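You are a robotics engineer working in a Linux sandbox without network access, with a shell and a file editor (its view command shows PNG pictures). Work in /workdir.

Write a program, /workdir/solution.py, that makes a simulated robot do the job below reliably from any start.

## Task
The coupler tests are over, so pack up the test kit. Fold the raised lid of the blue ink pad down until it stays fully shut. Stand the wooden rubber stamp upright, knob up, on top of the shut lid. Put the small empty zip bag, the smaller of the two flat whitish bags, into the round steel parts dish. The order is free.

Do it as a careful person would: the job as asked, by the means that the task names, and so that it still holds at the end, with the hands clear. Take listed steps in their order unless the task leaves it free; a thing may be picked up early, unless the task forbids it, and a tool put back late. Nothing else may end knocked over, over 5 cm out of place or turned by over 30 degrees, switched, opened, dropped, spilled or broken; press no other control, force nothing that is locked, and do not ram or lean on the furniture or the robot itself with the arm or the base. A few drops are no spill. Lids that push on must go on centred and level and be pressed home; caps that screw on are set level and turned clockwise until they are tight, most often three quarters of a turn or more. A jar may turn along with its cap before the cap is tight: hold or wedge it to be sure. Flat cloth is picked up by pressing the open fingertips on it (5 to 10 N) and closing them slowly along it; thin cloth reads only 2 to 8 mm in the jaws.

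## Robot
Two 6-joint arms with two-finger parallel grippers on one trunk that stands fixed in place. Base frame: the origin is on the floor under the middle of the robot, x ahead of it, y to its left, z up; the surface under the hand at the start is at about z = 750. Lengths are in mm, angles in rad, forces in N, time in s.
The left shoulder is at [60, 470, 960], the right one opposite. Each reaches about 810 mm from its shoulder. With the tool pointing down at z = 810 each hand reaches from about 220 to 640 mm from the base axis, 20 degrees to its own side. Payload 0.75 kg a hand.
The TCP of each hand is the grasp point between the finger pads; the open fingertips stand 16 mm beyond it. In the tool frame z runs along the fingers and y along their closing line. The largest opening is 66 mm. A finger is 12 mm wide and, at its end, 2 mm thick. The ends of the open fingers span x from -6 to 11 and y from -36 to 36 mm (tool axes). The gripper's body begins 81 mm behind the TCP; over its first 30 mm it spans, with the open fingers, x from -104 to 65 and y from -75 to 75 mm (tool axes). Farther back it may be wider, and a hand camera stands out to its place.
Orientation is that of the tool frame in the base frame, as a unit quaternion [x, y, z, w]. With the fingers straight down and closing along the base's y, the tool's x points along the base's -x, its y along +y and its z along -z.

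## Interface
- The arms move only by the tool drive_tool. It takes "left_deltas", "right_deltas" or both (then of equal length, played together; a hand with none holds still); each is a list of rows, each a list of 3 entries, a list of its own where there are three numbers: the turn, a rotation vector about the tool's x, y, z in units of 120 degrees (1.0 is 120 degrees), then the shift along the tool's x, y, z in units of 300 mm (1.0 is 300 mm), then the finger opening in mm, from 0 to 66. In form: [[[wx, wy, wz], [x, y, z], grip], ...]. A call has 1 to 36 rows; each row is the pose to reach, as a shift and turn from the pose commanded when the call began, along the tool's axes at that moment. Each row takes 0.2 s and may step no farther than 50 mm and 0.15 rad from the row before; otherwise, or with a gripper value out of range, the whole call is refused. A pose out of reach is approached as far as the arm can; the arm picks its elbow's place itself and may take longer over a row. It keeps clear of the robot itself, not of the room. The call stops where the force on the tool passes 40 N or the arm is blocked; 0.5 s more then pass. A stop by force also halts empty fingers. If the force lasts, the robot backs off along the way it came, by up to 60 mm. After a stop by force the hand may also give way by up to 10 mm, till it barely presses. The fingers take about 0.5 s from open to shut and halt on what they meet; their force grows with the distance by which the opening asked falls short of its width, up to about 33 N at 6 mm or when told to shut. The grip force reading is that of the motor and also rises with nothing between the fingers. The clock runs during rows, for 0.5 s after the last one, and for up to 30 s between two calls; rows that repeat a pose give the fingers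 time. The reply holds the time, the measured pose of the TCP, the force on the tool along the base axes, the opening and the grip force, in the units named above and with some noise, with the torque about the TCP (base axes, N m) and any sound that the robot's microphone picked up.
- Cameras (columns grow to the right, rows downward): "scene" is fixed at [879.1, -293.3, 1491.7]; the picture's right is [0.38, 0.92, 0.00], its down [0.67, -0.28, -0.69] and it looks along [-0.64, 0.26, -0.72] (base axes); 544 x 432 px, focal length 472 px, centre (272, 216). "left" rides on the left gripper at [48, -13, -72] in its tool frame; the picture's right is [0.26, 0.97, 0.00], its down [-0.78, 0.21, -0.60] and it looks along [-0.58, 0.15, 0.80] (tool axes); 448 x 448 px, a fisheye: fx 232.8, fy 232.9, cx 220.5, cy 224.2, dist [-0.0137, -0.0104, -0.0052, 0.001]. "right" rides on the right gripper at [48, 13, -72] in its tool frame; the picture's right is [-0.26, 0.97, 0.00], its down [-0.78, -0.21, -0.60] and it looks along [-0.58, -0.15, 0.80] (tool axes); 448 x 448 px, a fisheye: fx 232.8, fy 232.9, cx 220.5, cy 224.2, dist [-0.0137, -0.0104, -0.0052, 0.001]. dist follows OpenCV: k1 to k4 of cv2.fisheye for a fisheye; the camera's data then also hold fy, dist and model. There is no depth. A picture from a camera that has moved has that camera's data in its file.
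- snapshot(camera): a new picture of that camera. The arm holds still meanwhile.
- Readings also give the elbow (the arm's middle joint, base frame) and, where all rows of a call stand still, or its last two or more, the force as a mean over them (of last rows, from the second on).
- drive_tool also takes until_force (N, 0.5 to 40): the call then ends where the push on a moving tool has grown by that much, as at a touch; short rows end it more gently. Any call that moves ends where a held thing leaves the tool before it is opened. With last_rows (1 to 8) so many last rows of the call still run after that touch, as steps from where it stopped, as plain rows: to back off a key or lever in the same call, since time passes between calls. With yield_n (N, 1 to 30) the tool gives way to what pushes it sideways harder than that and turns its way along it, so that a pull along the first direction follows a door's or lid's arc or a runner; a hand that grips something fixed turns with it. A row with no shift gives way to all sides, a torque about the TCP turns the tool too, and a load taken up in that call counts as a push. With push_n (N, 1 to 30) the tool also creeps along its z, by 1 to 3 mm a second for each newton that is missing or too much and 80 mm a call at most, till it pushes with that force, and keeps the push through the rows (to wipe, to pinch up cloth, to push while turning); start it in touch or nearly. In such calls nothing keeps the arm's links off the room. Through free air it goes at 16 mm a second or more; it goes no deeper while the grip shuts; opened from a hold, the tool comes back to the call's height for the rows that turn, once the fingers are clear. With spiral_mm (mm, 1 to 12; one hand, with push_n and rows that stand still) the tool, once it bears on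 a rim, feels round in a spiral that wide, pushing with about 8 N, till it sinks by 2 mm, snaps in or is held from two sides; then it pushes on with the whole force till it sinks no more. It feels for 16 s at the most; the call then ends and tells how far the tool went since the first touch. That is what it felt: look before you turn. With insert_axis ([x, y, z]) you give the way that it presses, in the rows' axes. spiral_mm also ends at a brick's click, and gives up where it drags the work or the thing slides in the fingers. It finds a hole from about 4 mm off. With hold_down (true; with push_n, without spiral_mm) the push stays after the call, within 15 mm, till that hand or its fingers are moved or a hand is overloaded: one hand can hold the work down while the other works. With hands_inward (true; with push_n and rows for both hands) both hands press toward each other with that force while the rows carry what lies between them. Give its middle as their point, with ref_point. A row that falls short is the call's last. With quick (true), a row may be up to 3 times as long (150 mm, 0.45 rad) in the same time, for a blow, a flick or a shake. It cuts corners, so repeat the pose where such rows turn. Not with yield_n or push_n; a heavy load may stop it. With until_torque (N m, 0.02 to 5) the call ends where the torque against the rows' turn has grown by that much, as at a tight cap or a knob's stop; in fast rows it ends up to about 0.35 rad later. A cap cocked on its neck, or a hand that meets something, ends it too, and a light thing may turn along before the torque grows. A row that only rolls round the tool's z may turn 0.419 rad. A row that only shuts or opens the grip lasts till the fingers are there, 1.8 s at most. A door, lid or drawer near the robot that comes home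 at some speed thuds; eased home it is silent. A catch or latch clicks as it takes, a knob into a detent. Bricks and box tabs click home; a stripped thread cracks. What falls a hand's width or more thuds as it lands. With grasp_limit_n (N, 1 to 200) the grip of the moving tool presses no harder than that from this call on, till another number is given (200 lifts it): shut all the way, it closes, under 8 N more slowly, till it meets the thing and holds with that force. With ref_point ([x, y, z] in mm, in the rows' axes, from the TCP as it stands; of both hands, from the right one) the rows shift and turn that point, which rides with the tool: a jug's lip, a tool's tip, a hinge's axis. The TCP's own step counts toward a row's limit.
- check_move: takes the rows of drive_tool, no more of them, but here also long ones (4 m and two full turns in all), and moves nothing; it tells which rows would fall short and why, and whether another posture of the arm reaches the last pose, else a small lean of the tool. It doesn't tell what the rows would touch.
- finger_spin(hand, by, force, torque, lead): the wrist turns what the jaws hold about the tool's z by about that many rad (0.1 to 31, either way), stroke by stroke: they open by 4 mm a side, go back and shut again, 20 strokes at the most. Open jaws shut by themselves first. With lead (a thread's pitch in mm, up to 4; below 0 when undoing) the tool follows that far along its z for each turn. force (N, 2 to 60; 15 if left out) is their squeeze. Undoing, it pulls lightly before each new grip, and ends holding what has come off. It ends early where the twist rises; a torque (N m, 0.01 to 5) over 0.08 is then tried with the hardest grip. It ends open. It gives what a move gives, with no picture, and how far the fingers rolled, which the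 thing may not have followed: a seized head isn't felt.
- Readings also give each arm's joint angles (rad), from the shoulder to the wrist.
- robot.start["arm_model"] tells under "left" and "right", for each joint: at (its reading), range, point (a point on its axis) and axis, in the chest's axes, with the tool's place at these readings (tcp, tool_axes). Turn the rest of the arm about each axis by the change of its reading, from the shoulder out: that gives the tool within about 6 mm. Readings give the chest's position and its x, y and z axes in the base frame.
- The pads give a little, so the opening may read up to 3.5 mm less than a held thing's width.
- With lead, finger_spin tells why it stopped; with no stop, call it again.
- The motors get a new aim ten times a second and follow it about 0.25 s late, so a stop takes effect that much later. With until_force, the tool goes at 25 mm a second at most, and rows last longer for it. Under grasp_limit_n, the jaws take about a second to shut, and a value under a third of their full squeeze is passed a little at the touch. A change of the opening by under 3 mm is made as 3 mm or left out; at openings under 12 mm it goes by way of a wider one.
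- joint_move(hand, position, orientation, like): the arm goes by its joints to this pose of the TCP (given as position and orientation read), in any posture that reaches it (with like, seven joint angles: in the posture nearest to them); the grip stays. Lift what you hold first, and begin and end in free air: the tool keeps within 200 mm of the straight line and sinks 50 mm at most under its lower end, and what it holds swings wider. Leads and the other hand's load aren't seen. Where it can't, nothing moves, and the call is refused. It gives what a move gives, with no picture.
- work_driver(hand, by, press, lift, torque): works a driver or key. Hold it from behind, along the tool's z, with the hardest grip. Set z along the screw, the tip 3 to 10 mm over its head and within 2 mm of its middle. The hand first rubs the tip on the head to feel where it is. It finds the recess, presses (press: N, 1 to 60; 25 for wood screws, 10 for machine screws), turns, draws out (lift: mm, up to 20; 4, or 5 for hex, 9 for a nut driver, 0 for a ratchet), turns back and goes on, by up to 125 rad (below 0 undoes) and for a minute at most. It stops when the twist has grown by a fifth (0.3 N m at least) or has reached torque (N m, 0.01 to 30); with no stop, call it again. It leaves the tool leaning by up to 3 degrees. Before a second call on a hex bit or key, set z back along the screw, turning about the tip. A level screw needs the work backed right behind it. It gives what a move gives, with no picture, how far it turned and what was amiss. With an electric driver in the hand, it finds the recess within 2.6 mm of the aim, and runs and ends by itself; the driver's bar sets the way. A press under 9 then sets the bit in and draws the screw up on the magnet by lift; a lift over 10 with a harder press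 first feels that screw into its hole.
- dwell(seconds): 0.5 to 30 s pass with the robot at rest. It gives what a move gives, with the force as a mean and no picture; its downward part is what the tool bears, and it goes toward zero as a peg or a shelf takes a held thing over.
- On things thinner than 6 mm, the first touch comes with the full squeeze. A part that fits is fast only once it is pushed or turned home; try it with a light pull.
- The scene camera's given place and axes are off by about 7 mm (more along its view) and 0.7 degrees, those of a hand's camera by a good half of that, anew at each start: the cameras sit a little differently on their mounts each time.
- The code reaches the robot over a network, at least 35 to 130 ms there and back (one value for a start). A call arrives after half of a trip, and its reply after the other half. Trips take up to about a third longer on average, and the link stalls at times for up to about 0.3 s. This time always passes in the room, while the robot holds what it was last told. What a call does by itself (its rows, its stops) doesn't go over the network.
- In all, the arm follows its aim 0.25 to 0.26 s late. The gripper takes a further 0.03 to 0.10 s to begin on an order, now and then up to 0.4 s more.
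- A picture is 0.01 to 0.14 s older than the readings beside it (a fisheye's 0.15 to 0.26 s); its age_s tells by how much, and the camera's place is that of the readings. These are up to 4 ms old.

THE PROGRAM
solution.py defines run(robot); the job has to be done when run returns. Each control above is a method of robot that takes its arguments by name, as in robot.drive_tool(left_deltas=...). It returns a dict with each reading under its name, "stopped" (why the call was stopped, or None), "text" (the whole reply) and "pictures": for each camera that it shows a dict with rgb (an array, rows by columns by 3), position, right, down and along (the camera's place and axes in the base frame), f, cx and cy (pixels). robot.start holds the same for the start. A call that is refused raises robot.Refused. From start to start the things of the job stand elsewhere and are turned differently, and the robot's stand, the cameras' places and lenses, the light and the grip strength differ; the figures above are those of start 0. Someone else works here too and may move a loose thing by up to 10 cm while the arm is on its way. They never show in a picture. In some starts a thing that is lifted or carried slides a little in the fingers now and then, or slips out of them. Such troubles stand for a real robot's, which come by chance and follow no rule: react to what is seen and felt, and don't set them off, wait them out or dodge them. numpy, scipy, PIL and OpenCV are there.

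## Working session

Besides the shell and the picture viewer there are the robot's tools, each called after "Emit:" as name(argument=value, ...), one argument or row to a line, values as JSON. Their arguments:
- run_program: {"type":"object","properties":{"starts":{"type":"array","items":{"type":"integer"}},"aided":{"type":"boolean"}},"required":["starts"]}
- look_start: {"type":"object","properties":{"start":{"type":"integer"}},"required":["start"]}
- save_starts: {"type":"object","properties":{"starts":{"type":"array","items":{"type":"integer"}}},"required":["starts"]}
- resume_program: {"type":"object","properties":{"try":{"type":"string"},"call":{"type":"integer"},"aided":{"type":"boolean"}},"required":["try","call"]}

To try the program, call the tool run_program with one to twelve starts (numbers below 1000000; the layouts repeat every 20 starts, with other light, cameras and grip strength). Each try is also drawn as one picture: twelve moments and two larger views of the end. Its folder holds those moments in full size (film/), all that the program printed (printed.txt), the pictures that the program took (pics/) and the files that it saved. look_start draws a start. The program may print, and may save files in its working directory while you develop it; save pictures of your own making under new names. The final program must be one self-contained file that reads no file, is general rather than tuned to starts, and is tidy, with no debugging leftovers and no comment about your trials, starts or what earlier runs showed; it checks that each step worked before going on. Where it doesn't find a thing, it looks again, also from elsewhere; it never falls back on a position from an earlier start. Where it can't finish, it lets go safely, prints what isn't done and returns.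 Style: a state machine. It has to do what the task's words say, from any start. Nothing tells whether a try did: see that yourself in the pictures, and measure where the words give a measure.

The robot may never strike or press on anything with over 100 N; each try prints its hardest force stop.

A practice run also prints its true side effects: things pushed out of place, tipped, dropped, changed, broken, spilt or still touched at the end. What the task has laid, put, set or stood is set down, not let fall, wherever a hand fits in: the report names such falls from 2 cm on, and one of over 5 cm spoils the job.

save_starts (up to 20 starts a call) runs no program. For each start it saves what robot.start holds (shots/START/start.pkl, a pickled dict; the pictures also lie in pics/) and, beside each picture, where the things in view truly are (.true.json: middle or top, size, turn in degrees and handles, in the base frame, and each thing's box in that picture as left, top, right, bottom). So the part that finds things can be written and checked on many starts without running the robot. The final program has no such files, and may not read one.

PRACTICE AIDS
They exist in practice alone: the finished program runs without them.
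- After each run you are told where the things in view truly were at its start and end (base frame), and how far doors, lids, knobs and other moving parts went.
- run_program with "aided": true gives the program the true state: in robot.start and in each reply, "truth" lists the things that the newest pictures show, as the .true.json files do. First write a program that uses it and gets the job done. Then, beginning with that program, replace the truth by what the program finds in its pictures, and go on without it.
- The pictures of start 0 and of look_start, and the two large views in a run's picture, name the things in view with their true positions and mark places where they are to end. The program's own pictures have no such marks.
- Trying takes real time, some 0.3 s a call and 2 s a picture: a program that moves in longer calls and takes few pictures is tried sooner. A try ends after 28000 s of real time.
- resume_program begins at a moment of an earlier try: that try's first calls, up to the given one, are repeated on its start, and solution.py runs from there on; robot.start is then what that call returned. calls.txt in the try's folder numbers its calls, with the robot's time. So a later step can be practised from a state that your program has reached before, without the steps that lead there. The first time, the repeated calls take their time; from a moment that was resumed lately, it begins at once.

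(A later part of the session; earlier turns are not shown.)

```bash
cd /workdir && cat src/d_job.py src/z_dev.py
```

```text
# ---------------------------------------------------------------- the job

SHUT = np.radians(7)
MOVED = 15.0
TRIES = 7
KNOB_IN_HAND = np.array([2.5, 0.0, -6.0])
LOOKOUTS = [(470, -150), (300, -330), (320, -40), (320, 180), (520, -380), (520, 120)]
TASKS = {"lid": "the lid of the ink pad is not shut", "stamp": "the stamp does not stand on the shut lid",
         "bag": "the zip bag is not in the dish"}


class Stroke:
    """How shut fingers fold the lid: they rise along its top edge till it is upright, then follow its back."""

    radius = 55.0

    def __init__(self, arm, pad, stamp, dish):
        self.pad = pad
        pivot, forward = pad.pivot, pad.forward
        lean = min(arm.lean_for(pivot - 55 * forward + 100 * UP, pivot + 60 * forward + 30 * UP), MOST_LEAN)
        self.rotation = arm.pointing(pivot, lean, arm.roll_for(pivot, forward))
        self.blades = np.vstack([filled(part, 12) for part in hand_parts(0)[:2]]) @ self.rotation.T
        self.low = self.blades[:, 2].min()
        others = [part for thing in (stamp, dish) if thing.pose is not None for part in thing.parts(thing.pose)]
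        obstacles = cKDTree(np.vstack([filled(part, 4) for part in others] or [np.zeros(3)]))
        hand = np.vstack([filled(part, 5) for part in hand_parts(0)]) @ self.rotation.T

        def merit(shift):
            self.shift = shift
            places = [self.start(), self.place(np.pi / 2), self.place(np.pi / 4), self.place(0)]
            return min(min(obstacles.query(hand + place)[0].min() for place in places), 22) - 0.2 * abs(shift)

        self.shift = max(np.arange(-42, 43, 6), key=merit)

    def place(self, angle):
        """Where the TCP is when the fingers touch the lid at this angle."""
        forward, raised = self.pad.forward, angle > np.pi / 2
        radius = self.pad.lid_length if raised else self.radius
        ahead, height = radius * np.cos(angle) - 8 * np.sin(angle), radius * np.sin(angle) + 8 * np.cos(angle)
        depth = min(np.interp(np.degrees(angle), [90, 110], [16, 26]), height + 3) * raised
        front = (self.blades[self.blades[:, 2] < self.low + depth + 0.5] @ forward).max()
        return (self.pad.pivot + (ahead - front) * forward + (height - depth - self.low) * UP
                + self.shift * np.cross(UP, forward))

    def start(self):
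        angle = self.pad.pose[LID]
        place = self.place(angle) - 12 * self.pad.forward + 12 * max(np.cos(angle), -0.4) * UP
        return np.r_[place[:2], max(place[2], DESK + 5 - self.low)]


class Job:
    """The states of the work. Each does one step, checks it and returns the next state."""

    def __init__(self, robot):
        self.robot = robot
        self.left, self.right = Arm(robot, "left"), Arm(robot, "right")
        self.arms, self.arm = (self.left, self.right), self.right
        self.pad, self.stamp, self.dish, self.bag = Pad(), Stamp(), Dish(), Bag()
        self.task, self.done, self.tries = None, set(), dict.fromkeys(TASKS, TRIES)
        self.load, self.hold, self.stroke, self.relay = None, None, None, None
        self.reviewed, self.missed = False, set()

    # ------------------------------------------------------------ helpers

    def take(self, arm):
        """Makes an arm the working one and gets the other out of its way."""
        for other in self.arms:
            if other is not arm:
                self.arm = other
                other.park()
        self.arm = arm
        return arm

    def nearest(self, *points):
        return min(self.arms, key=lambda arm: max(apart(arm.shoulder, point) for point in points))

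    def lean(self, *points):
        lean = self.arm.lean_for(*points)
        if lean > MOST_LEAN:
            raise Setback("the place is out of reach")
        return lean

    def sight(self, thing, view, leeway=np.inf):
        """Takes over where a thing is seen; it is a setback if it is gone or has moved beyond the leeway."""
        sighting = thing.refind(view)
        if not sighting:
            thing.lost = leeway == np.inf
            raise Setback(f"the {thing.name} is not in sight")
        moved, thing.pose, thing.lost = apart(sighting.pose, thing.pose), sighting.pose, False
        if sighting.doubt is not None and sighting.score > thing.least_score + 0.1:
            self.arm.correct(sighting.error, sighting.doubt)
            view = view.corrected(sighting.error)
            view.doubt = self.arm.doubt
        if moved > leeway:
            raise Setback(f"the {thing.name} has moved")
        return view

    def hover(self, point, height, roll=0.0, grip=None):
        """Brings the working hand to where it looks down at a place from this far off."""
        lean = min(self.arm.lean_for(point + 0.5 * height * UP), MOST_LEAN)
        self.arm.travel(point - height * self.arm.pointing(point, lean)[:, 2], lean, roll, grip)

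    def on_lid(self):
        """Whether the stamp stands upright and well within the shut lid."""
        x, y, z = (self.stamp.pose[:3] - self.pad.pose[:3]) @ attitude(self.pad.pose)
        upright = attitude(self.stamp.pose)[2, 2] > 0.98
        return upright and abs(x) < 27 and abs(y) < 17 and abs(z - self.pad.top - self.stamp.foot) < 8

    def holding(self):
        return self.load is not None and self.arm.gap > (15 if self.load is self.stamp else 0.4)

    # ------------------------------------------------------------ finding things and choosing work

    def survey(self):
        pictures = self.robot.start["pictures"]
        views = [View(pictures["scene"])] + [arm.view_of(pictures[arm.name]) for arm in self.arms]
        for thing, count in ((self.pad, 3), (self.stamp, 3), (self.dish, 3), (self.bag, 1)):
            sighting = best_of([thing.search(view) for view in views[:count]])
            if sighting:
                thing.pose, thing.lost = sighting.pose, sighting.score < thing.sure_score
        return self.choose

    def choose(self):
        possible = ["lid"] + ["stamp"] * ("lid" in self.done) + ["bag"]
        self.task = next((task for task in possible if task not in self.done and self.tries[task] > 0), None)
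        if self.task is None:
            return self.finish if self.reviewed else self.review
        self.tries[self.task] -= 1
        self.reviewed = False
        return self.search

    def search(self):
        """Looks for what the task needs and is lost: from the fixed camera first, then from the lookouts."""
        needs, state = {"lid": ([self.pad], self.reach_lid), "stamp": ([self.stamp, self.pad], self.reach_stamp),
                        "bag": ([self.bag, self.dish], self.reach_bag)}[self.task]
        for thing in needs:
            if thing.lost:
                best = None
                for view in self.outlooks(thing):
                    best = best_of([best, thing.search(view, thorough=thing in self.missed)])
                    if best and best.score >= thing.sure_score + 0.1 * (view.dist is None and thing in self.missed):
                        break
                self.missed.add(thing)
                if not best:
                    raise Setback(f"the {thing.name} is nowhere to be seen")
                thing.pose, thing.lost = best.pose, False
        return state

    def outlooks(self, thing):
        self.take(self.right).park()
        yield View(self.robot.snapshot(camera="scene")["pictures"]["scene"])
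        for spot in sorted(LOOKOUTS, key=lambda spot: 0 if thing.pose is None else apart(spot, thing.pose)):
            self.take(self.nearest(spot))
            self.hover(np.r_[spot, DESK], 200, grip=OPEN)
            yield self.arm.look()

    # ------------------------------------------------------------ the lid

    def reach_lid(self):
        pad = self.pad
        arm = self.take(self.nearest(pad.pose))
        self.hover(pad.pivot, 160, arm.roll_for(pad.pivot, pad.forward), OPEN)
        before = pad.pose
        view = self.sight(pad, arm.look())
        if apart(pad.pose, before) > 45 or abs(wrap(pad.pose[YAW] - before[YAW])) > 0.5:
            raise Setback("the ink pad has moved")
        if not self.stamp.lost and apart(self.stamp.pose, pad.pose) < 200:
            self.stamp.pose = (self.stamp.refind(view) or self.stamp).pose
        self.stroke = stroke = Stroke(arm, pad, self.stamp, self.dish)
        arm.go((stroke.start() + 50 * UP, stroke.rotation), grip=0)
        self.sight(pad, arm.look(), MOVED)
        arm.settle(stroke.start(), stroke.rotation, within=3.0)
        self.sight(pad, arm.look(), MOVED / 2)
        return self.fold_lid

    def fold_lid(self):
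        arm, pad, stroke = self.arm, self.pad, self.stroke
        angle, checks = pad.pose[LID] + np.radians(4), list(np.radians([102, 84, 60, 35]))
        while angle > np.radians(2):
            arm.nudge(stroke.place(angle), stroke.rotation, step=4.0)
            if checks and angle < checks[0]:
                checks = [check for check in checks if check < angle]
                pad.pose = np.r_[pad.pose[:LID], min(angle, pad.pose[LID])]
                self.sight(pad, arm.look(), MOVED)
                if pad.pose[LID] > angle + np.radians(20):
                    raise Setback("the lid does not follow the fingers")
            angle -= np.radians(4 if angle > np.pi / 2 else 6 if angle > 0.3 else 3)
        return self.press_lid

    def press_lid(self):
        arm, pad = self.arm, self.pad
        height = self.stroke.place(0)[2]
        pressed = arm.touch_down(height - 9, 5.0) and arm.position[2] < height + 6
        pad.pose = np.r_[pad.pose[:LID], 0]
        arm.rise(height + 55, 7.0)
        self.sight(pad, arm.look())
        if not pressed or pad.pose[LID] > SHUT:
            raise Setback("the lid is not fully shut")
        pad.pose, pad.shut = np.r_[pad.pose[:LID], 0], True
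        self.done.add("lid")
        return self.choose

    # ------------------------------------------------------------ the stamp

    def knob_goal(self):
        """Where the knob is to end: over the lid or, on the way to the other hand, over a free spot of the desk."""
        if self.relay is not None:
            return np.r_[self.relay, self.stamp.height]
        return self.pad.pose[:3] + (self.pad.top + self.stamp.foot) * UP

    def free_spot(self):
        spots = [spot for spot in grid(200, 20) + [340, 0] if 260 < spot[0] < 430 and all(
            thing.pose is None or apart(spot, thing.pose) > 135 for thing in (self.pad, self.dish))]
        return min(spots, key=lambda spot: apart(spot, (340, 0)), default=self.stamp.pose[:2])

    def reach_stamp(self):
        stamp, self.relay = self.stamp, None
        arm = self.nearest(stamp.pose, self.pad.pose)
        if arm.lean_for(stamp.pose[:3] + 40 * UP, self.knob_goal() + 30 * UP) > MOST_LEAN:
            arm, self.relay = self.nearest(stamp.pose), self.free_spot()
        self.take(arm)

        def grasp():
            knob, goal = stamp.pose[:3], self.knob_goal()
            spare = arm.lean_for(knob + 40 * UP, goal + 30 * UP + 40 * heading(arm.bearing(goal)))
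            rotation = arm.pointing(knob, max(self.lean(knob + 40 * UP, goal + 30 * UP), min(spare, np.radians(30))))
            return knob - rotation @ KNOB_IN_HAND, rotation

        self.hover(stamp.pose[:3], 115, grip=OPEN)
        self.sight(stamp, arm.look())
        for _ in range(3):
            (position, rotation), before = grasp(), stamp.pose
            ready = position - 50 * rotation[:, 2]
            arm.go((np.r_[ready[:2], max(ready[2], arm.position[2] - 15)], rotation), (ready, rotation), step=25.0)
            self.sight(stamp, arm.look(), 2.5 * MOVED)
            if apart(stamp.pose, before) < 10:
                break
        arm.settle(*grasp(), within=3.0)
        self.sight(stamp, arm.look(), MOVED)
        position, rotation = grasp()
        if np.linalg.norm(position - arm.position) > 3.5:
            arm.settle(position, rotation, within=3.0)
        return self.grip_stamp

    def grip_stamp(self):
        arm, stamp = self.arm, self.stamp
        arm.set_grip(36, 15)
        self.load = stamp
        if not self.holding():
            raise Setback("the fingers missed the knob")
        offset = (stamp.pose[:3] - arm.position) @ arm.rotation
        self.hold = offset * [1, 0, 1], arm.rotation.T @ attitude(stamp.pose)
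        arm.rise(arm.position[2] + self.knob_goal()[2] + 14 - stamp.pose[Z], 8.0)
        return self.carry_stamp

    def look_past_stamp(self):
        """Finds how the stamp sits in the fingers, and gives the picture with the stamp hidden."""
        arm, stamp, block = self.arm, self.stamp, Block()
        view = arm.look()
        knob, rotation = arm.position + arm.rotation @ self.hold[0], arm.rotation @ self.hold[1]
        stamp.pose = pose_of(knob, rotation)
        view.hide(stamp.parts(stamp.pose)[1:], 4)
        guesses = [pose_of(knob, turn(swing * arm.rotation[:, 1]) @ rotation) for swing in (0, -0.15, 0.15, -0.3, 0.3)]
        sighting = best_of([fit(view, block, guess, 1e-4 * LEAST_DOUBT) for guess in guesses], 0.5)
        if sighting:
            stamp.pose = sighting.pose
            self.hold = (stamp.pose[:3] - arm.position) @ arm.rotation, arm.rotation.T @ attitude(stamp.pose)
        view.hide(stamp.parts(stamp.pose), 5)
        return view

    def setting(self, clearance):
        """The tool's pose that has the held stamp upright and so far above its goal."""
        arm, goal = self.arm, self.knob_goal() + clearance * UP
        rotation = turn((arm.bearing(goal) - arm.bearing(arm.position)) * UP) @ arm.rotation
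        rotation = turn(np.cross(rotation @ self.hold[1][:, 2], UP)) @ rotation
        return goal - rotation @ self.hold[0], rotation

    def carry_stamp(self):
        arm = self.arm
        for _ in range(3):
            position, rotation = self.setting(14)
            if not arm.reaches(position, rotation):
                self.relay = self.free_spot()
                position, rotation = self.setting(14)
            way = np.linspace(arm.position, position, 12)
            for thing, top in ((self.pad, DESK + self.pad.top), (self.dish, self.dish.height)):
                if thing.pose is not None and min(apart(place, thing.pose) for place in way) < 115:
                    position[2] = max(position[2], self.setting(top + 14 + self.stamp.foot - self.knob_goal()[2])[0][2])
            arm.rise(position[2] - 3, 8.0)
            arm.go((position + 12 * UP, rotation), step=22.0)
            view = self.look_past_stamp()
            if self.relay is None:
                self.sight(self.pad, view)
            if apart(self.stamp.pose, self.knob_goal()) < 25:
                return self.set_stamp
        raise Setback("the stamp does not get over its place")

    def set_stamp(self):
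        arm = self.arm
        arm.settle(*self.setting(9), within=3.0)
        view = self.look_past_stamp()
        if self.relay is None:
            self.sight(self.pad, view, MOVED)
        position, rotation = self.setting(4)
        arm.nudge(position, rotation, 4.0)
        if not arm.touch_down(position[2] - 15, 3.0):
            raise Setback("the stamp meets nothing to stand on")
        self.stamp.pose = np.r_[(arm.position + arm.rotation @ self.hold[0])[:2], self.knob_goal()[2],
                                self.stamp.pose[YAW], 0, 0, 0]
        self.load = None
        arm.set_grip(22, 32, OPEN)
        arm.rise(arm.position[2] + 60, 10.0)
        return self.check_stamp

    def check_stamp(self):
        view = self.sight(self.stamp, self.arm.look())
        if self.relay is None:
            view.hide(self.stamp.parts(self.stamp.pose))
            self.sight(self.pad, view)
            if not self.on_lid():
                raise Setback("the stamp does not stand well on the lid")
            self.done.add("stamp")
        return self.choose

    # ------------------------------------------------------------ the bag

    def pinch(self, clearance):
        """The tool's pose that has both fingertips level and so far above the bag."""
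        spot = self.bag.pose[:3]
        lean = self.lean(spot + 25 * UP)
        rotation = self.arm.pointing(spot, lean)
        return spot + clearance * UP - rotation @ [np.interp(lean, [0, 0.1], [4.5, 9.5]), 0, FINGERTIP], rotation

    def reach_bag(self):
        bag, arm = self.bag, self.take(self.right)
        self.hover(bag.pose[:3], 145, grip=44 if bag.creased else 36)
        view = self.sight(bag, arm.look())
        levelled = False
        for back, clearance in ((50, 0), (0, 14)):
            position, rotation = self.pinch(clearance)
            if back:
                arm.go((position - back * rotation[:, 2], rotation))
            else:
                arm.settle(position, rotation, within=3.0)
            before, view = view, arm.look()
            error = level(before, view, bag.pose[:3])
            if error is not None:
                arm.correct(error)
                view, levelled = view.corrected(error), True
            self.sight(bag, view, MOVED + 10 * bag.creased)
        if not levelled:
            raise Setback("the slope of the hand is not known")
        return self.pinch_bag

    def pinch_bag(self):
        arm, bag = self.arm, self.bag
        position, rotation = self.pinch(6)
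        arm.settle(position, rotation, within=3.0)
        if not arm.touch_down(position[2] - 18, 6.5):
            raise Setback("the fingers do not meet the desk")
        arm.set_grip(30, 20, 12, 0)
        self.load, bag.creased = bag, True
        arm.rise(arm.position[2] + 35, 8.0)
        if not self.holding():
            raise Setback("the pinch missed the bag")
        return self.carry_bag

    def over_dish(self, height):
        spot = np.r_[self.dish.pose[:2], height]
        rotation = self.arm.pointing(spot, self.lean(spot + 60 * UP))
        return spot - FINGERTIP * rotation[:, 2], rotation

    def carry_bag(self):
        arm, dish = self.arm, self.dish
        position, rotation = self.over_dish(dish.height + 45)
        short = position + unit((arm.position - position) * [1, 1, 0]) * min(200, apart(arm.position, position))
        low = np.r_[short[:2], arm.position[2] + 10]
        arm.go((low, arm.pointing(low, self.lean(short))), (short + 8 * UP, arm.pointing(short, self.lean(short))),
               (position + 8 * UP, rotation), step=25.0)
        self.sight(dish, arm.look())
        arm.go(self.over_dish(dish.height + 30), step=20.0)
        self.sight(dish, arm.look(), MOVED)
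        return self.drop_bag

    def drop_bag(self):
        arm, dish = self.arm, self.dish
        arm.settle(*self.over_dish(dish.floor + 12), within=3.0)
        self.sight(dish, arm.look(), MOVED)
        if not self.holding():
            raise Setback("the bag has slipped out")
        self.load, self.bag.pose = None, np.r_[dish.pose[:2], dish.floor, 0, 0, 0, 0]
        arm.set_grip(8, 16, 28, 44)
        arm.rise(dish.floor + 85, 10.0)
        return self.check_bag

    def check_bag(self):
        bag, dish = self.bag, self.dish
        for roll in (None, 1.5, -1.5):
            if roll:
                self.hover(np.r_[dish.pose[:2], dish.floor], 110, roll)
            view = self.sight(dish, self.arm.look())
            floor = np.r_[dish.pose[:2], dish.floor]
            sighting = bag.find_stripe(view, floor, 50) or bag.find_flat(view, floor, 10)
            if sighting and apart(sighting.pose, floor) < 50:
                bag.pose = sighting.pose
                self.done.add("bag")
                return self.choose
        bag.lost = True
        raise Setback("the bag is not seen in the dish")

    # ------------------------------------------------------------ setbacks and the end

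    def recover(self):
        """Goes on with a thing that is still held, or else lets go low down and gets clear."""
        arm = self.arm
        if self.holding() and self.tries[self.task] > 0 and not (self.pad if self.load is self.stamp else self.dish).lost:
            self.tries[self.task] -= 1
            if self.load is self.bag:
                arm.rise(self.dish.height + 45 + FINGERTIP)
                return self.carry_bag
            return self.carry_stamp
        if self.load is not None:
            if self.holding():
                arm.touch_down(DESK, 3.0)
            self.load.pose[:2], self.load = arm.position[:2], None
            arm.set_grip(44)
        arm.rise(TRAVEL)
        return self.choose

    def review(self):
        """Sees that the lid and the stamp are still as they were left."""
        self.reviewed = True
        if "stamp" in self.done:
            self.done.remove("stamp")
            self.take(self.nearest(self.pad.pose))
            self.hover(self.stamp.pose[:3], 90, grip=OPEN)
            self.relay = None
            return self.check_stamp
        return self.choose

    def finish(self):
        for arm in self.arms:
            self.arm = arm
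            arm.park()
        return None


def run(robot):
    job = Job(robot)
    state, setbacks = job.survey, 0
    while state and setbacks < 40:
        try:
            state = state()
        except (Setback, robot.Refused) as setback:
            print(f"{state.__name__}: {setback}")
            state, setbacks = job.recover, setbacks + 1
    undone = [text for task, text in TASKS.items() if task not in job.done]
    print("Not done: " + "; ".join(undone) if undone else "Done.")


# ---- dev harness
import pickle,traceback,functools
np.set_printoptions(suppress=True,precision=1,linewidth=170)
class Rec:
    def __init__(s,robot):
        s.r=robot; s.start=robot.start; s.Refused=robot.Refused; s.log=[('start',{},robot.start)]
    def __getattr__(s,n):
        f=getattr(s.r,n)
        def call(**kw):
            try: r=f(**kw)
            except s.Refused as e:
                s.log.append((n,kw,str(e))); raise
            s.log.append((n,kw,r))
            x=[l for l in r['text'].split('\n') if not l.startswith(('left','right','chest','time_s'))]
            if n=='drive_tool':
                h=list(kw)[0][:-7]
                note('   ',h[0],len(list(kw.values())[0]),np.array(r[h+'_position']),'gap',r[h+'_finger_gap'],'F',np.array(r.get(h+'_mean force',r[h+'_ft_force'])),*x)
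            return r
        return call
OUT=None; REC=None
def note(*a): print(len(REC.log)-1,*a,file=OUT)
def traced(name):
    f=getattr(Job,name)
    @functools.wraps(f)
    def g(self):
        note('==',name,self.arm.name)
        try: return f(self)
        except Setback as e: note('!!',e); raise
    setattr(Job,name,g)
for n in 'survey choose search reach_lid fold_lid press_lid reach_stamp grip_stamp carry_stamp set_stamp check_stamp reach_bag pinch_bag carry_bag drop_bag check_bag recover review finish'.split(): traced(n)
def show(s): return s and (round(float(s.score),2),s.pose[:3],np.degrees(s.pose[3:]),'err',np.r_[np.degrees(s.error[:2]),s.error[2]])
SEEN=[]
def watched(cls,name):
    f=getattr(cls,name)
    def g(self,view,*a,**k):
        r=f(self,view,*a,**k); note(' >',self.name,name,*(show(r) or ['none'])); SEEN.append((len(REC.log)-1,self,view,r)); return r
    setattr(cls,name,g)
for c in(Thing,Bag):
    for n in('search','refind'): watched(c,n)
watched(Bag,'find_stripe')
_level=level
def level(*a):
    r=_level(*a); note(' > level',None if r is None else np.r_[np.degrees(r[:2]),r[2]]); return r
_fit=fit
def fit(view,thing,pose,*a,**k):
    r=_fit(view,thing,pose,*a,**k)
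    if isinstance(thing,Block) and not (SEEN and isinstance(SEEN[-1][1],Block) and SEEN[-1][0]==len(REC.log)-1): note(' > held',*show(r)[:3],'moved',r.pose[:3]-pose[:3],np.degrees(r.pose[3:6]-pose[3:6])); SEEN.append((len(REC.log)-1,thing,copy.deepcopy(view),r))
    return r
_go=Arm.go
def go(self,*poses,**k):
    _go(self,*poses,**k); p,r=poses[-1]
    note('       miss',self.position-p,np.degrees(turn_of(r.T@self.rotation)),'sides',self.sides.astype(int),'extra',(self.extra_lag*1e3).round().astype(int))
Arm.go=go
_run=run
def run(robot):
    global OUT,REC
    REC=Rec(robot)
    with open('out.txt','w') as OUT:
        try: _run(REC)
        except Exception: traceback.print_exc(file=OUT); raise
        finally:
            pickle.dump(REC.log,open('log.pkl','wb'))
            tiles=[]
            for k,th,v,s in SEEN:
                im=np.zeros((448,448,3),np.uint8); src=(v.rgb[...,::-1]*(0.6+0.4*v.usable[...,None])).astype(np.uint8)
                if s is not None:
                    if isinstance(th,Bag):
                        pts=box((-22.5,0,22.5),(-26,0,26),(0,))@turn(s.pose[3]*UP).T+s.pose[:3]
                        for p in v.pixels(pts): cv2.circle(src,tuple(int(a) for a in p+.5),2,(0,255,0),-1)
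                    else:
                        tilt=turn([s.error[0],s.error[1],0]); ps=[(p-v.pivot-s.error[2]*UP)@tilt+v.pivot for p in th.parts(s.pose)]
                        i,j,w=silhouette(ps,v,5); V=np.vstack(ps)
                        for p in v.pixels(V[i]+w*(V[j]-V[i])): cv2.circle(src,tuple(int(a) for a in p+.5),1,(0,255,0),-1)
                im=cv2.resize(src,(336,336),interpolation=cv2.INTER_AREA)
                cv2.putText(im,f'{k} {th.name} {s.score if s else 0:.2f}',(3,14),0,0.5,(0,255,255),1); tiles.append((k,im))
            pickle.dump(tiles,open('tiles.pkl','wb'))
```

```bash
cd /workdir && cat src/b_see.py
```

```text
# ---------------------------------------------------------------- pictures

FINGERTIP = 16.0
FINGER_OUTLINE = np.array([[14.8, 15.2, -14.0], [9.5, 0.0, 16.0], [-0.6, 0.0, 16.0], [-11.0, 2.6, -14.0]])
FINGER_BLADE = np.vstack([FINGER_OUTLINE, [[18, 25, -33], [18, 5, -33], [-26, 6, -50], [-26, 25, -50]]])
FINGER_ROOT = np.vstack([lathe([(24, 5), (24, 58)], 12)[:, [0, 2, 1]] + [6, 0, -56], box((-34, 20), (4, 70), (-75,))])


def finger(points, side, gap):
    """Points of one finger in the tool frame at the given opening."""
    return (points + [0, gap / 2, 0]) * [1, side, 1]


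class View:
    """A picture, its camera, and the colour cues in which things stand out."""

    def __init__(self, picture):
        self.rgb = picture["rgb"].astype(np.float32)
        self.axes = Rotation.from_matrix(np.array([picture[k] for k in ("right", "down", "along")]).T).as_matrix()
        self.eye = np.array(picture["position"], float)
        self.focal = np.array([picture["f"], picture.get("fy", picture["f"])])
        self.centre = np.array([picture["cx"], picture["cy"]])
        self.dist = picture["dist"] if picture.get("model") == "fisheye" else None
        self.pivot = self.eye
        self.doubt = np.diag([0.012, 0.012, 9.0]) ** 2
        red, green, blue = cv2.split(cv2.GaussianBlur(self.rgb, (0, 0), 0.7))
        warm, top = (red + green) / 2, np.maximum(np.maximum(red, green), blue)
        yellow = (warm - blue) / np.sqrt(np.maximum(warm, blue) + 10)
        self.cues = {"yellow": yellow, "cold": -yellow, "dark": -np.sqrt(top + 5),
                     "white": np.log(np.minimum(red, green) + 20),
                     "red": (red - green - np.maximum(green - blue, 0)) / np.sqrt(red + 10)}
        self.usable = np.zeros(top.shape, np.float32)
        self.usable[2:-2, 2:-2] = 1
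        if self.dist is not None:
            rows, columns = np.indices(top.shape)
            self.usable[np.hypot(columns - self.centre[0], rows - self.centre[1]) > 1.07 * self.focal[0]] = 0

    def bend(self, angle):
        s, k = angle * angle, self.dist
        return 1 + s * (k[0] + s * (k[1] + s * (k[2] + s * k[3])))

    def pixels(self, points):
        p = (points - self.eye) @ self.axes
        if self.dist is None:
            return self.centre + self.focal * p[..., :2] / np.maximum(p[..., 2:], 1.0)
        radius = np.hypot(p[..., 0], p[..., 1]) + 1e-9
        angle = np.minimum(np.arctan2(radius, p[..., 2]), 1.6)
        return self.centre + self.focal * p[..., :2] * (angle * self.bend(angle) / radius)[..., None]

    def on_level(self, pixels, height):
        """Where the rays of these pixels meet a level plane; very far off if they miss it."""
        flat = (pixels - self.centre) / self.focal
        depth = np.ones(flat.shape[:-1])
        if self.dist is not None:
            radius = np.minimum(np.linalg.norm(flat, axis=-1), 1.2) + 1e-9
            angle = radius
            for _ in range(5):
                angle = radius / self.bend(angle)
            depth = radius / np.tan(angle)
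        rays = np.concatenate([flat, depth[..., None]], -1) @ self.axes.T
        return self.eye + rays * ((height - self.eye[2]) / np.minimum(rays[..., 2:], -1e-3))

    def shifted(self, tilt, shift):
        """The same picture with its camera turned about the pivot and shifted."""
        other = copy.copy(self)
        other.axes, other.pivot = turn(tilt) @ self.axes, self.pivot + shift
        other.eye = other.pivot + turn(tilt) @ (self.eye - self.pivot)
        return other

    def corrected(self, error):
        """The same picture with an error of tilt (about x and y) and of height put right."""
        return self.shifted(np.r_[error[:2], 0], error[2] * UP)

    def plan(self, cue, places, fine, coarse):
        """A cue seen from above on a map of places, less its wider surroundings (in cells); and where it is seen."""
        pixels = self.pixels(places)
        seen = (sample(self.usable, pixels) > 0.99).astype(np.float32)
        values = sample(self.cues[cue], pixels) * seen
        near, wide = (cv2.GaussianBlur(values, (0, 0), s) / (cv2.GaussianBlur(seen, (0, 0), s) + 1e-6)
                      for s in (fine, coarse))
        return (near - wide) * seen, seen

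    def hide(self, parts, margin=3):
        """Marks what these convex parts cover as not to be looked at."""
        mask = np.zeros(self.usable.shape, np.uint8)
        for part in parts:
            chords = part[:, None, None] + np.linspace(0, 0.5, 4)[:, None] * (part[None, :, None] - part[:, None, None])
            pixels = np.clip(self.pixels(chords.reshape(-1, 3)), -2000, 2000)
            cv2.fillConvexPoly(mask, cv2.convexHull(pixels.round().astype(np.int32)), 1)
        self.usable[cv2.dilate(mask, np.ones((2 * margin + 1,) * 2, np.uint8)) > 0] = 0

    def slopes(self, cue, blur):
        """Smoothed gradient of a cue along the columns and the rows."""
        return [g * self.usable for g in np.gradient(cv2.GaussianBlur(self.cues[cue], (0, 0), blur))[::-1]]

    def normals(self, points, ways):
        """Pixels of outline points and the outward normals there."""
        pixels = self.pixels(points)
        along = unit(self.pixels(points + 0.2 * ways) - pixels + 1e-9)
        return pixels, np.stack([along[..., 1], -along[..., 0]], -1)

    def edges(self, cue, contrast, pixels, normals, reach):
        """Offset and strength (0 to 1) of the nearest outward fall of a cue, and where it can be seen."""
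        steps = np.arange(-reach - 1, reach + 1.01, 0.5)
        values = sample(self.cues[cue], pixels[:, None] + steps[:, None] * normals[:, None])
        fall, steps = (values[:, :-4] - values[:, 4:]) / 2, steps[2:-2]
        rows = np.arange(len(pixels))
        best = np.argmax(fall * np.exp(-0.5 * (steps / reach) ** 2), 1)
        for _ in range(3):
            best = np.clip(best, 1, len(steps) - 2)
            before, peak, after = (fall[rows, best + k] for k in (-1, 0, 1))
            offset = steps[best] + 0.5 * np.clip(0.5 * (before - after) / np.minimum(before - 2 * peak + after, -1e-6), -1, 1)
            best = best + np.argmax([before, peak, after], 0) - 1
        seen = (sample(self.usable, pixels) > 0.99) & (sample(self.usable, pixels + offset[:, None] * normals) > 0.99)
        return offset, np.clip(peak / contrast, 0, 1) * seen, seen


def mount_offset(view, tcp, rotation, gap):
    """How far a hand camera sits from its given place (tool axes), judged by the fingers; with a score."""
    starts, ends = [], []
    for side in (-1, 1):
        chain = finger(FINGER_OUTLINE, side, gap)[::-side]
        for a, b, count in zip(chain, chain[1:], (12, 5, 12)):
            starts += [a + (b - a) * (k + 1) / (count + 1) for k in range(count)]
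            ends += [unit(b - a)] * count
    points, ways = np.array(starts) @ rotation.T + tcp, np.array(ends) @ rotation.T

    def outline(offset):
        return view.normals(points - rotation @ offset, ways)

    pixels, normals = (a.reshape(2, -1, 2) for a in outline(np.zeros(3)))
    shifts = grid(26, 2)
    falls = fall_along(view.slopes("dark", 2.0), pixels + shifts[:, None, None], normals)
    middles = pixels.mean(1) + shifts[np.clip(falls, -0.3, 1).mean(2).argmax(0)]
    offset = least_squares(lambda o: np.r_[(outline(o)[0].reshape(2, -1, 2).mean(1) - middles).ravel(), o / 3],
                           np.zeros(3)).x
    for reach in (5, 3, 2):
        pixels, normals = outline(offset)
        miss, weight, _ = view.edges("dark", 1.5, pixels, normals, reach)
        found = pixels + miss[:, None] * normals
        offset = least_squares(lambda o: np.r_[((outline(o)[0] - found) * normals).sum(1) * weight, o / 5],
                               offset, loss="cauchy").x
    return offset, float(np.mean(weight * np.exp(-miss ** 2 / 2)))


def grid(half, step):
    ticks = np.arange(-np.floor(half / step), np.floor(half / step) + 1) * step
    return np.stack(np.meshgrid(ticks, ticks), -1).reshape(-1, 2)


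def chart(middle, half, cell):
    """A square map of level places about a point, with x along its columns and y along its rows."""
    flat = grid(half, cell)
    return (np.pad(flat, ((0, 0), (0, 1))) + middle).reshape(-1, math.isqrt(len(flat)), 3)


def robust(misses):
    return np.sign(misses) * np.sqrt(np.log1p(misses ** 2))


def level(before, view, spot):
    """Tilt and height error of a hand camera, from how the desk's grain moved between two pictures; or None."""
    places = chart(spot, 90, 0.6)
    spread = np.array([0.06, 0.06, 6, 0.01, 0.01, 0.01, 1.5, 1.5, 0.7])

    def cameras(values):
        error = values * spread
        return before.corrected(error).shifted(error[3:6], error[6:]), view.corrected(error)

    def misses(values):
        first, second = cameras(values)
        return np.r_[robust((first.pixels(second.on_level(now, spot[2])) - then).ravel() / soft), values]

    values = np.zeros(9)
    for soft, levels in ((1.0, 2), (0.4, 0), (0.3, 0)):
        pair, grains, both = cameras(values), [], 1
        for camera in pair:
            grain, seen = camera.plan("white", places, 1.0, 5.0)
            grain /= np.sqrt(cv2.GaussianBlur(grain ** 2, (0, 0), 10)) + 0.003
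            grains.append(np.clip(128 + 40 * grain, 0, 255).astype(np.uint8))
            both = both * cv2.erode(seen, np.ones((25, 25), np.uint8))
        marks = cv2.goodFeaturesToTrack(grains[0], 450, 0.1, 9, mask=both.astype(np.uint8), blockSize=15)
        if marks is None or len(marks) < 60:
            return None
        moved, _, unlike = cv2.calcOpticalFlowPyrLK(*grains, marks, None, winSize=(25, 25), maxLevel=levels)
        good = unlike.ravel() <= np.percentile(unlike, 70)
        then, now = (camera.pixels(places[0, 0] + 0.6 * np.pad(cells[good, 0], ((0, 0), (0, 1))))
                     for camera, cells in zip(pair, (marks, moved)))
        result = least_squares(misses, values)
        values = result.x
    return (values * spread)[:3] if np.median(np.abs(result.fun)) < 0.6 else None


def fall_along(slopes, pixels, normals):
    return -(sample(slopes[0], pixels) * normals[..., 0] + sample(slopes[1], pixels) * normals[..., 1])


def silhouette(parts, view, spacing):
    """Samples along the outline of a union of convex parts, each as two vertex numbers and a share between them."""
    points = np.vstack(parts)
    forward = unit(points.mean(0) - view.eye)
    across = unit(np.cross(view.axes[:, 1], forward))
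    local = (points - view.eye) @ np.array([across, np.cross(forward, across), forward]).T
    local[:, 2] = np.maximum(local[:, 2], 5.0)
    flat = (view.focal[0] * local[:, :2] / local[:, 2:]).astype(np.float32)
    pixels = view.pixels(points)
    first = np.cumsum([0] + [len(part) for part in parts])
    hulls = [a + cv2.convexHull(flat[a:b], returnPoints=False).ravel() for a, b in zip(first, first[1:])]
    samples = []
    for hull in hulls:
        after = np.roll(hull, -1)
        lengths = np.linalg.norm(pixels[after] - pixels[hull], axis=1) + 1e-6
        ends = np.cumsum(lengths)
        at = np.arange(min(spacing, ends[-1]) / 2, ends[-1], spacing)
        edge = np.searchsorted(ends, at)
        i, j, share = hull[edge], after[edge], 1 - (ends[edge] - at) / lengths[edge]
        spots = local[i] + share[:, None] * (local[j] - local[i])
        spots = view.focal[0] * spots[:, :2] / spots[:, 2:]
        outside = np.ones(len(spots), bool)
        for other in hulls:
            if other is not hull:
                corners = flat[other]
                sides = unit(np.roll(corners, -1, 0) - corners + 1e-6)
                gaps = spots[:, None] - corners
                outside &= (sides[:, 0] * gaps[..., 1] - sides[:, 1] * gaps[..., 0]).min(1) < -0.3
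        samples.append((i[outside], j[outside], share[outside, None]))
    return [np.concatenate(column) for column in zip(*samples)]


# ---------------------------------------------------------------- things

X, Y, Z, YAW, ROLL, PITCH, LID = range(7)


def attitude(pose):
    return Rotation.from_euler("ZXY", pose[YAW:LID]).as_matrix()


def pose_of(position, rotation):
    return np.r_[position, Rotation.from_matrix(rotation).as_euler("ZXY"), 0]


class Thing:
    """A known shape. Its pose is x, y, z, yaw, roll, pitch and the angle of a lid."""

    cue, contrast, least_score = "cold", 1.0, 0.5
    yaws = np.radians(np.arange(0, 360, 12))
    leeway = np.array([40, 40, 0, 0.5, 0, 0, 0])

    def __init__(self):
        self.pose, self.lost = None, True

    @property
    def sure_score(self):
        return self.least_score + 0.2

    def shape(self, pose):
        return self.solids

    def parts(self, pose):
        rotation = attitude(pose)
        return [part @ rotation.T + pose[:3] for part in self.shape(pose)]

    def stances(self):
        """The ways it is expected to rest, as z, roll, pitch and lid angle."""
        return [(self.height, 0, 0, 0)]

    def odd_stances(self):
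        """Other ways it can rest."""
        return []

    def search(self, view, thorough=False, near=None):
        """The best sighting in a view, or None."""
        spots = view.on_level(peaks(*self.hints(view), 25).astype(float), self.middle)
        spots = [spot for spot in spots if on_desk(spot) and (near is None or apart(spot, near) < 190)]
        guesses = []
        for z, roll, pitch, lid in self.stances() + self.odd_stances() * thorough:
            for yaw in self.yaws:
                pose = np.array([0, 0, z, yaw, roll, pitch, lid])
                points = np.vstack(self.parts(pose))
                middle = (points.min(0) + points.max(0)) / 2
                guesses += [pose + np.pad((view.on_level(view.pixels(spot), middle[2]) - middle)[:2], (0, 5))
                            for spot in spots[:12]]
        return best_fit(view, self, guesses, 42.0, 6)

    def variants(self):
        return [self.pose]

    def refind(self, view):
        """A sighting at its last place or near it, or None. Right at that place a faint one will do."""
        still = fit(view, self, self.pose)
        here = best_of([still, best_fit(view, self, self.variants(), 14.0, 2)], self.least_score)
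        if here and here.score > self.sure_score:
            return here
        faint = still.score > 0.7 * self.least_score and apart(still.pose, self.pose) < 8
        return best_of([here, self.search(view, near=self.pose)]) or (still if faint else None)


class Pad(Thing):
    """The origin is under the middle of the tray; the hinge runs along its x, on the side of its +y."""

    name, height, middle = "ink pad", DESK, DESK + 22
    contrast, least_score = 1.2, 0.6
    hinge, lid_length, top = np.array([0.0, 36.0, 9.0]), 70.5, 18.0
    fixed = [box((-54.7, 54.7), (-35, 36.3), (0, 9.6)), box((-51, 51), (-31, 31), (1, 14)),
             box((-38.6, -22.6), (33, 37.9), (6.5, 11.5)), box((22.6, 38.6), (33, 37.9), (6.5, 11.5))]
    lid = box((-55.5, 55.5), (-lid_length, -0.3), (0, 8.5))
    shut = False

    @property
    def leeway(self):
        return np.array([40, 40, 0, 0.5, 0, 0, 0 if self.shut else 0.3])

    def shape(self, pose):
        return self.fixed + [self.lid @ turn([-pose[LID], 0, 0]).T + self.hinge]

    def stances(self):
        return [(DESK, 0, 0, np.radians(110) if self.pose is None else self.pose[LID])]

    def variants(self):
        return [self.pose + np.eye(7)[LID] * change for change in np.radians([0] if self.shut else [0, -5, 5, -10, 10])]

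    def odd_stances(self):
        return [(DESK, 0, 0, angle) for angle in np.radians([] if self.shut else [0, 25, 50, 80, 110, 140, 170])]

    @property
    def forward(self):
        """The level way from the hinge to the front of the tray."""
        return heading(self.pose[YAW] - np.pi / 2)

    @property
    def pivot(self):
        return self.pose[:3] + attitude(self.pose) @ self.hinge

    def hints(self, view):
        return cv2.GaussianBlur(np.clip(view.cues["cold"] - 1.5, 0, 2) * view.usable, (0, 0), 9), 0.3


class Stamp(Thing):
    """The origin is the middle of the knob; z points from the block to the knob."""

    name, foot, knob = "rubber stamp", 64.0, 14.5
    height, middle = DESK + foot, DESK + 35
    cue, contrast, least_score = "yellow", 0.45, 0.55
    yaws = np.radians(np.arange(0, 180, 15))
    solids = [box((-30.3, 30.3), (-14.4, 14.4), (-58, -45.3)), lathe([(8, -45), (5.5, -31)], 12),
              lathe([(5.5, -31), (6.7, -18)], 12),
              lathe([(6.7, -18), (11.8, -9), (14.1, -2), (13.5, 4), (11.8, 9), (6, 12)])]

    def stances(self):
        return [(self.height, 0, 0, 0)] if self.pose is None else [(self.pose[Z], *self.pose[ROLL:])]

    def odd_stances(self):
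        on_side = [(DESK + self.knob, roll, 0, 0) for roll in np.radians([90, -90])]
        return on_side + [(DESK + self.knob, 0, pitch, 0) for pitch in np.radians([108, -108])]

    def hints(self, view):
        yellow = view.cues["yellow"]
        around = cv2.medianBlur(np.clip(yellow * 16, 0, 255).astype(np.uint8), 91).astype(np.float32) / 16
        return cv2.GaussianBlur(np.clip(yellow - np.maximum(around, 2), 0, 3) * view.usable, (0, 0), 4), 0.25


class Block(Stamp):
    """The part of a held stamp that shows clearly below the fingers."""

    solids = Stamp.solids[:1]
    leeway = np.array([1.5, 1.5, 4, 0.25, 0.1, 0.1, 0])


class Dish(Thing):
    """The origin is the middle of the rim."""

    name, height, middle, floor, radius = "steel dish", DESK + 41, DESK + 30, DESK + 14, 75.5
    contrast, least_score = 0.5, 0.45
    yaws, leeway = [0.0], np.array([40, 40, 0, 0, 0, 0, 0])
    solids = [lathe([(radius, 0)], 48)]

    def hints(self, view):
        """Votes, on a map of the desk, of the edges from grey to wood for the middle of a rim."""
        cell = 3.0
        places = np.stack(np.meshgrid(np.arange(60, 860, cell), np.arange(-800, 800, cell), [self.height]), -1)[:, :, 0]
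        pixels = view.pixels(places)
        plan = cv2.GaussianBlur(sample(view.cues["cold"], pixels), (0, 0), 1.0)
        slopes = np.array(np.gradient(plan)[::-1]) * sample(view.usable, pixels)
        slopes /= np.maximum(np.hypot(*slopes), self.contrast)
        offsets = np.array(np.meshgrid(*[np.arange(-30, 31) * cell] * 2))
        distance = np.hypot(*offsets) + 1e-6
        ring = np.exp(-0.5 * ((distance - self.radius) / 3) ** 2)
        votes = -sum(cv2.filter2D(s, -1, o / distance * ring / ring.sum()) for s, o in zip(slopes, offsets))
        spots = view.on_level(np.stack(np.indices(view.usable.shape)[::-1], -1), self.middle)
        return sample(votes, (spots[..., :2] - places[0, 0, :2]) / cell), 0.15


class Sighting:
    """A fitted pose with its score, the share of it in view, and the camera's error that it implies."""

    def __init__(self, pose, score, share=1.0, error=np.zeros(3), doubt=None):
        self.pose, self.score, self.share, self.error, self.doubt = pose, score, share, error, doubt


def fit(view, thing, pose, doubt=None):
    """Draws a thing's outline onto the edges in a view, letting the camera's tilt and height give as well."""
    free = np.flatnonzero(thing.leeway)
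    spread = np.linalg.cholesky(view.doubt if doubt is None else doubt)

    def unpack(values):
        moved = pose.copy()
        moved[free] += values[4:] * thing.leeway[free]
        return moved, spread @ values[:3]

    def parts(values):
        moved, error = unpack(values)
        tilt = turn([error[0], error[1], 0])
        return [(part - view.pivot - error[2] * UP) @ tilt + view.pivot for part in thing.parts(moved)]

    def misses(values):
        points = np.vstack(parts(values))
        gaps = view.pixels(points[i] + share * (points[j] - points[i])) - found
        miss = ((gaps * normals).sum(1) + 0.35 * values[3]) / soft
        return np.r_[robust(miss) * soft * weight, values]

    values = np.zeros(4 + len(free))
    nearness = max(1.0, view.focal[0] / np.linalg.norm(np.vstack(parts(values)).mean(0) - view.eye) / 1.3)
    for reach in (9 * nearness, 5 * nearness, 3, 2):
        now = parts(values)
        i, j, share = silhouette(now, view, 3.0)
        points = np.vstack(now)
        pixels, normals = view.normals(points[i] + share * (points[j] - points[i]), unit(points[j] - points[i]))
        offset, strength, seen = view.edges(thing.cue, thing.contrast, pixels, normals, reach)
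        if strength.sum() < 8:
            return Sighting(pose, 0.0)
        found, soft = pixels + offset[:, None] * normals, reach / 2.5
        weight = strength * min(2.0, 12 / np.sqrt(np.sum(strength ** 2)))
        result = least_squares(misses, values, method="lm", max_nfev=60)
        values = result.x
    score = np.sum(strength * np.exp(-0.35 * offset ** 2 / nearness)) / max(seen.sum(), 0.6 * len(seen))
    covariance = np.linalg.inv(result.jac.T @ result.jac)[:3, :3]
    moved, error = unpack(values)
    return Sighting(moved, float(score), seen.mean(), error, spread @ covariance @ spread.T)


def match(view, thing, slopes, pose, half):
    """Shifts a pose over the desk to where its outline lies best on edges; with a measure of how well."""
    parts = thing.parts(pose)
    points = np.vstack(parts)
    step = max(2.5 * np.linalg.norm(points.mean(0) - view.eye) / view.focal[0], half / 14)
    shifts = np.pad(grid(half, step), ((0, 0), (0, 1)))
    i, j, share = silhouette(parts, view, max(3.0, np.ptp(view.pixels(points), axis=0).sum() / 28))
    rim = points[i] + share * (points[j] - points[i])
    normals = view.normals(rim, unit(points[j] - points[i]))[1]
    falls = fall_along(slopes, view.pixels(rim + shifts[:, None]), normals)
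    scores = np.clip(falls / (0.7 * thing.contrast), -0.3, 1).mean(1)
    return scores.max(), pose + np.pad(shifts[scores.argmax()], (0, 4))


def best_fit(view, thing, guesses, half, count):
    """The best sighting that comes of the most promising of some guessed poses, or None."""
    slopes = view.slopes(thing.cue, 1.8)
    ranked = sorted((match(view, thing, slopes, pose, half) for pose in guesses), key=lambda entry: -entry[0])
    return best_of([fit(view, thing, pose) for _, pose in ranked[:count]], thing.least_score)


def best_of(sightings, least=0.0):
    return max((s for s in sightings if s and s.score > least), key=lambda s: s.score * np.sqrt(s.share), default=None)


def peaks(image, least, window):
    """Columns and rows of the local maxima of an image, the highest first."""
    rows, columns = np.nonzero((image == cv2.dilate(image, np.ones((window, window), np.uint8))) & (image > least))
    return np.c_[columns, rows][np.argsort(-image[rows, columns])]


def on_desk(spot):
    return 170 < spot[0] < 800 and abs(spot[1]) < 720


def apart(a, b):
    return float(np.hypot(a[0] - b[0], a[1] - b[1]))


class Bag:
    """Clear film with a white rim and a white band; a red stripe runs along the edge on the side of its +x."""

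    name, least_score, sure_score, cell = "zip bag", 0.42, 0.62, 1.5
    half_length, half_width, band, stripe = 22.5, 26.0, 2.3, 19.0

    def __init__(self):
        self.pose, self.lost, self.creased = None, True, False

    def pattern(self, yaw):
        """How the flat bag looks from above in the white and in the red cue, and the window to compare in."""
        x, y, _ = np.moveaxis(chart(np.zeros(3), 45, self.cell / 3) @ turn(yaw * UP), -1, 0)
        outside = np.maximum(np.abs(x) - self.half_length, np.abs(y) - self.half_width)
        red = (np.abs(x - self.stripe) < 1.1) & (outside < 0)
        white = (outside < 0) * (1.0 + 0.8 * (outside > -1.2) + 0.9 * (np.abs(x - self.band) < 2) - 2.5 * red)
        images = [image.astype(np.float32) for image in (white, red)]
        window = (outside[::3, ::3] < 7).astype(np.float32)
        return [(cv2.GaussianBlur(i, (0, 0), 3.5) - cv2.GaussianBlur(i, (0, 0), 15))[::3, ::3] * window
                for i in images], window

    def rim_share(self, view, pose):
        """How much of the worst of the three white sides shows lighter inside than outside."""
        shares = []
        for angle, distance in ((np.pi, self.half_length), (np.pi / 2, self.half_width), (-np.pi / 2, self.half_width)):
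            out = heading(pose[YAW] + angle)
            line = pose[:3] + np.linspace(-15, 15, 11)[:, None] * np.cross(UP, out)
            pixels = view.pixels(line + (distance + np.arange(-4.0, 7.5))[:, None, None] * out)
            values, seen = sample(view.cues["white"], pixels), sample(view.usable, pixels).min(0) > 0.99
            lighter = values[:7].max(0) - values[8:].max(0) > 0.012
            shares.append((np.sum(lighter & seen) + 0.5 * np.sum(~seen)) / len(seen))
        return min(shares)

    def find_flat(self, view, near, within):
        places = chart(near[:3], within + 40, self.cell)
        plans = [view.plan(cue, places, 0.8, 5.0)[0] for cue in ("white", "red")]
        yaws, layers = np.radians(np.arange(0, 360, 6)), []
        for yaw in yaws:
            patterns, window = self.pattern(yaw)
            layers.append(sum(share * cv2.filter2D(plan, -1, pattern / np.linalg.norm(pattern))
                              / np.sqrt(np.abs(cv2.filter2D(plan ** 2 + floor ** 2, -1, window)))
                              for plan, pattern, floor, share in zip(plans, patterns, (0.008, 0.05), (0.6, 0.4))))
        scores, turns, sightings = np.max(layers, 0), np.argmax(layers, 0), []
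        for column, row in peaks(scores, self.least_score, 9)[:20]:
            pose = np.r_[places[row, column], yaws[turns[row, column]], 0, 0, 0]
            if on_desk(pose):
                sightings.append(Sighting(pose, scores[row, column] * min(1.0, 0.5 + 0.65 * self.rim_share(view, pose))))
        return best_of(sightings, self.least_score)

    def find_stripe(self, view, near, within):
        """A creased bag, by its thin red line and the white lines beside it; near gives the height too."""
        places = chart(near[:3] + 5 * UP, within + 30, 1.0)
        pixels = view.pixels(places)
        seen = cv2.erode((sample(view.usable, pixels) > 0.99).astype(np.uint8), np.ones((5, 5), np.uint8))
        disk = cv2.getStructuringElement(cv2.MORPH_ELLIPSE, (9, 9))
        red, white = (cv2.morphologyEx(sample(view.cues[cue], pixels), cv2.MORPH_TOPHAT, disk) * seen
                      for cue in ("red", "white"))
        line = (red > 1.0) & (sample(view.cues["red"], pixels) > 1.0)
        count, labels = cv2.connectedComponents(cv2.dilate(line.astype(np.uint8), disk))
        sightings = []
        for label in range(1, count):
            piece = line & (labels == label)
            middle, length = places[piece].mean(0), np.linalg.norm(np.ptp(places[piece], axis=0))
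            if 10 < length < 70 and apart(middle, near) < within:
                film = np.clip(white - 0.05, 0, 0.15) * (np.linalg.norm(places - middle, axis=-1) < 42) + 1e-6
                toward = np.average(places - middle, (0, 1), np.dstack([film] * 3))
                middle += toward * min(1.3, 16 / (np.linalg.norm(toward) + 1e-6))
                score = self.sure_score * min(1.0, 0.6 + red[piece].sum() / 400)
                sightings.append(Sighting(np.r_[middle[:2], near[2], 0, 0, 0, 0], score))
        return best_of(sightings, self.least_score)

    def search(self, view, thorough=False):
        middle = np.array([480.0, -150.0, MAT])
        flat = self.find_flat(view, middle, 380)
        return best_of([flat, self.find_stripe(view, middle, 380)]) if self.creased else flat

    def refind(self, view):
        """A sighting at its last place or, if it is a clear one, near it; or None."""
        flat = self.find_flat(view, self.pose, 130)
        if flat and flat.score > 0.55:
            return flat
        here = self.find_flat(view, self.pose, 0)
        if here and here.score > 0.48 or not self.creased:
            return here
        return self.find_stripe(view, self.pose, 130) or here
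```

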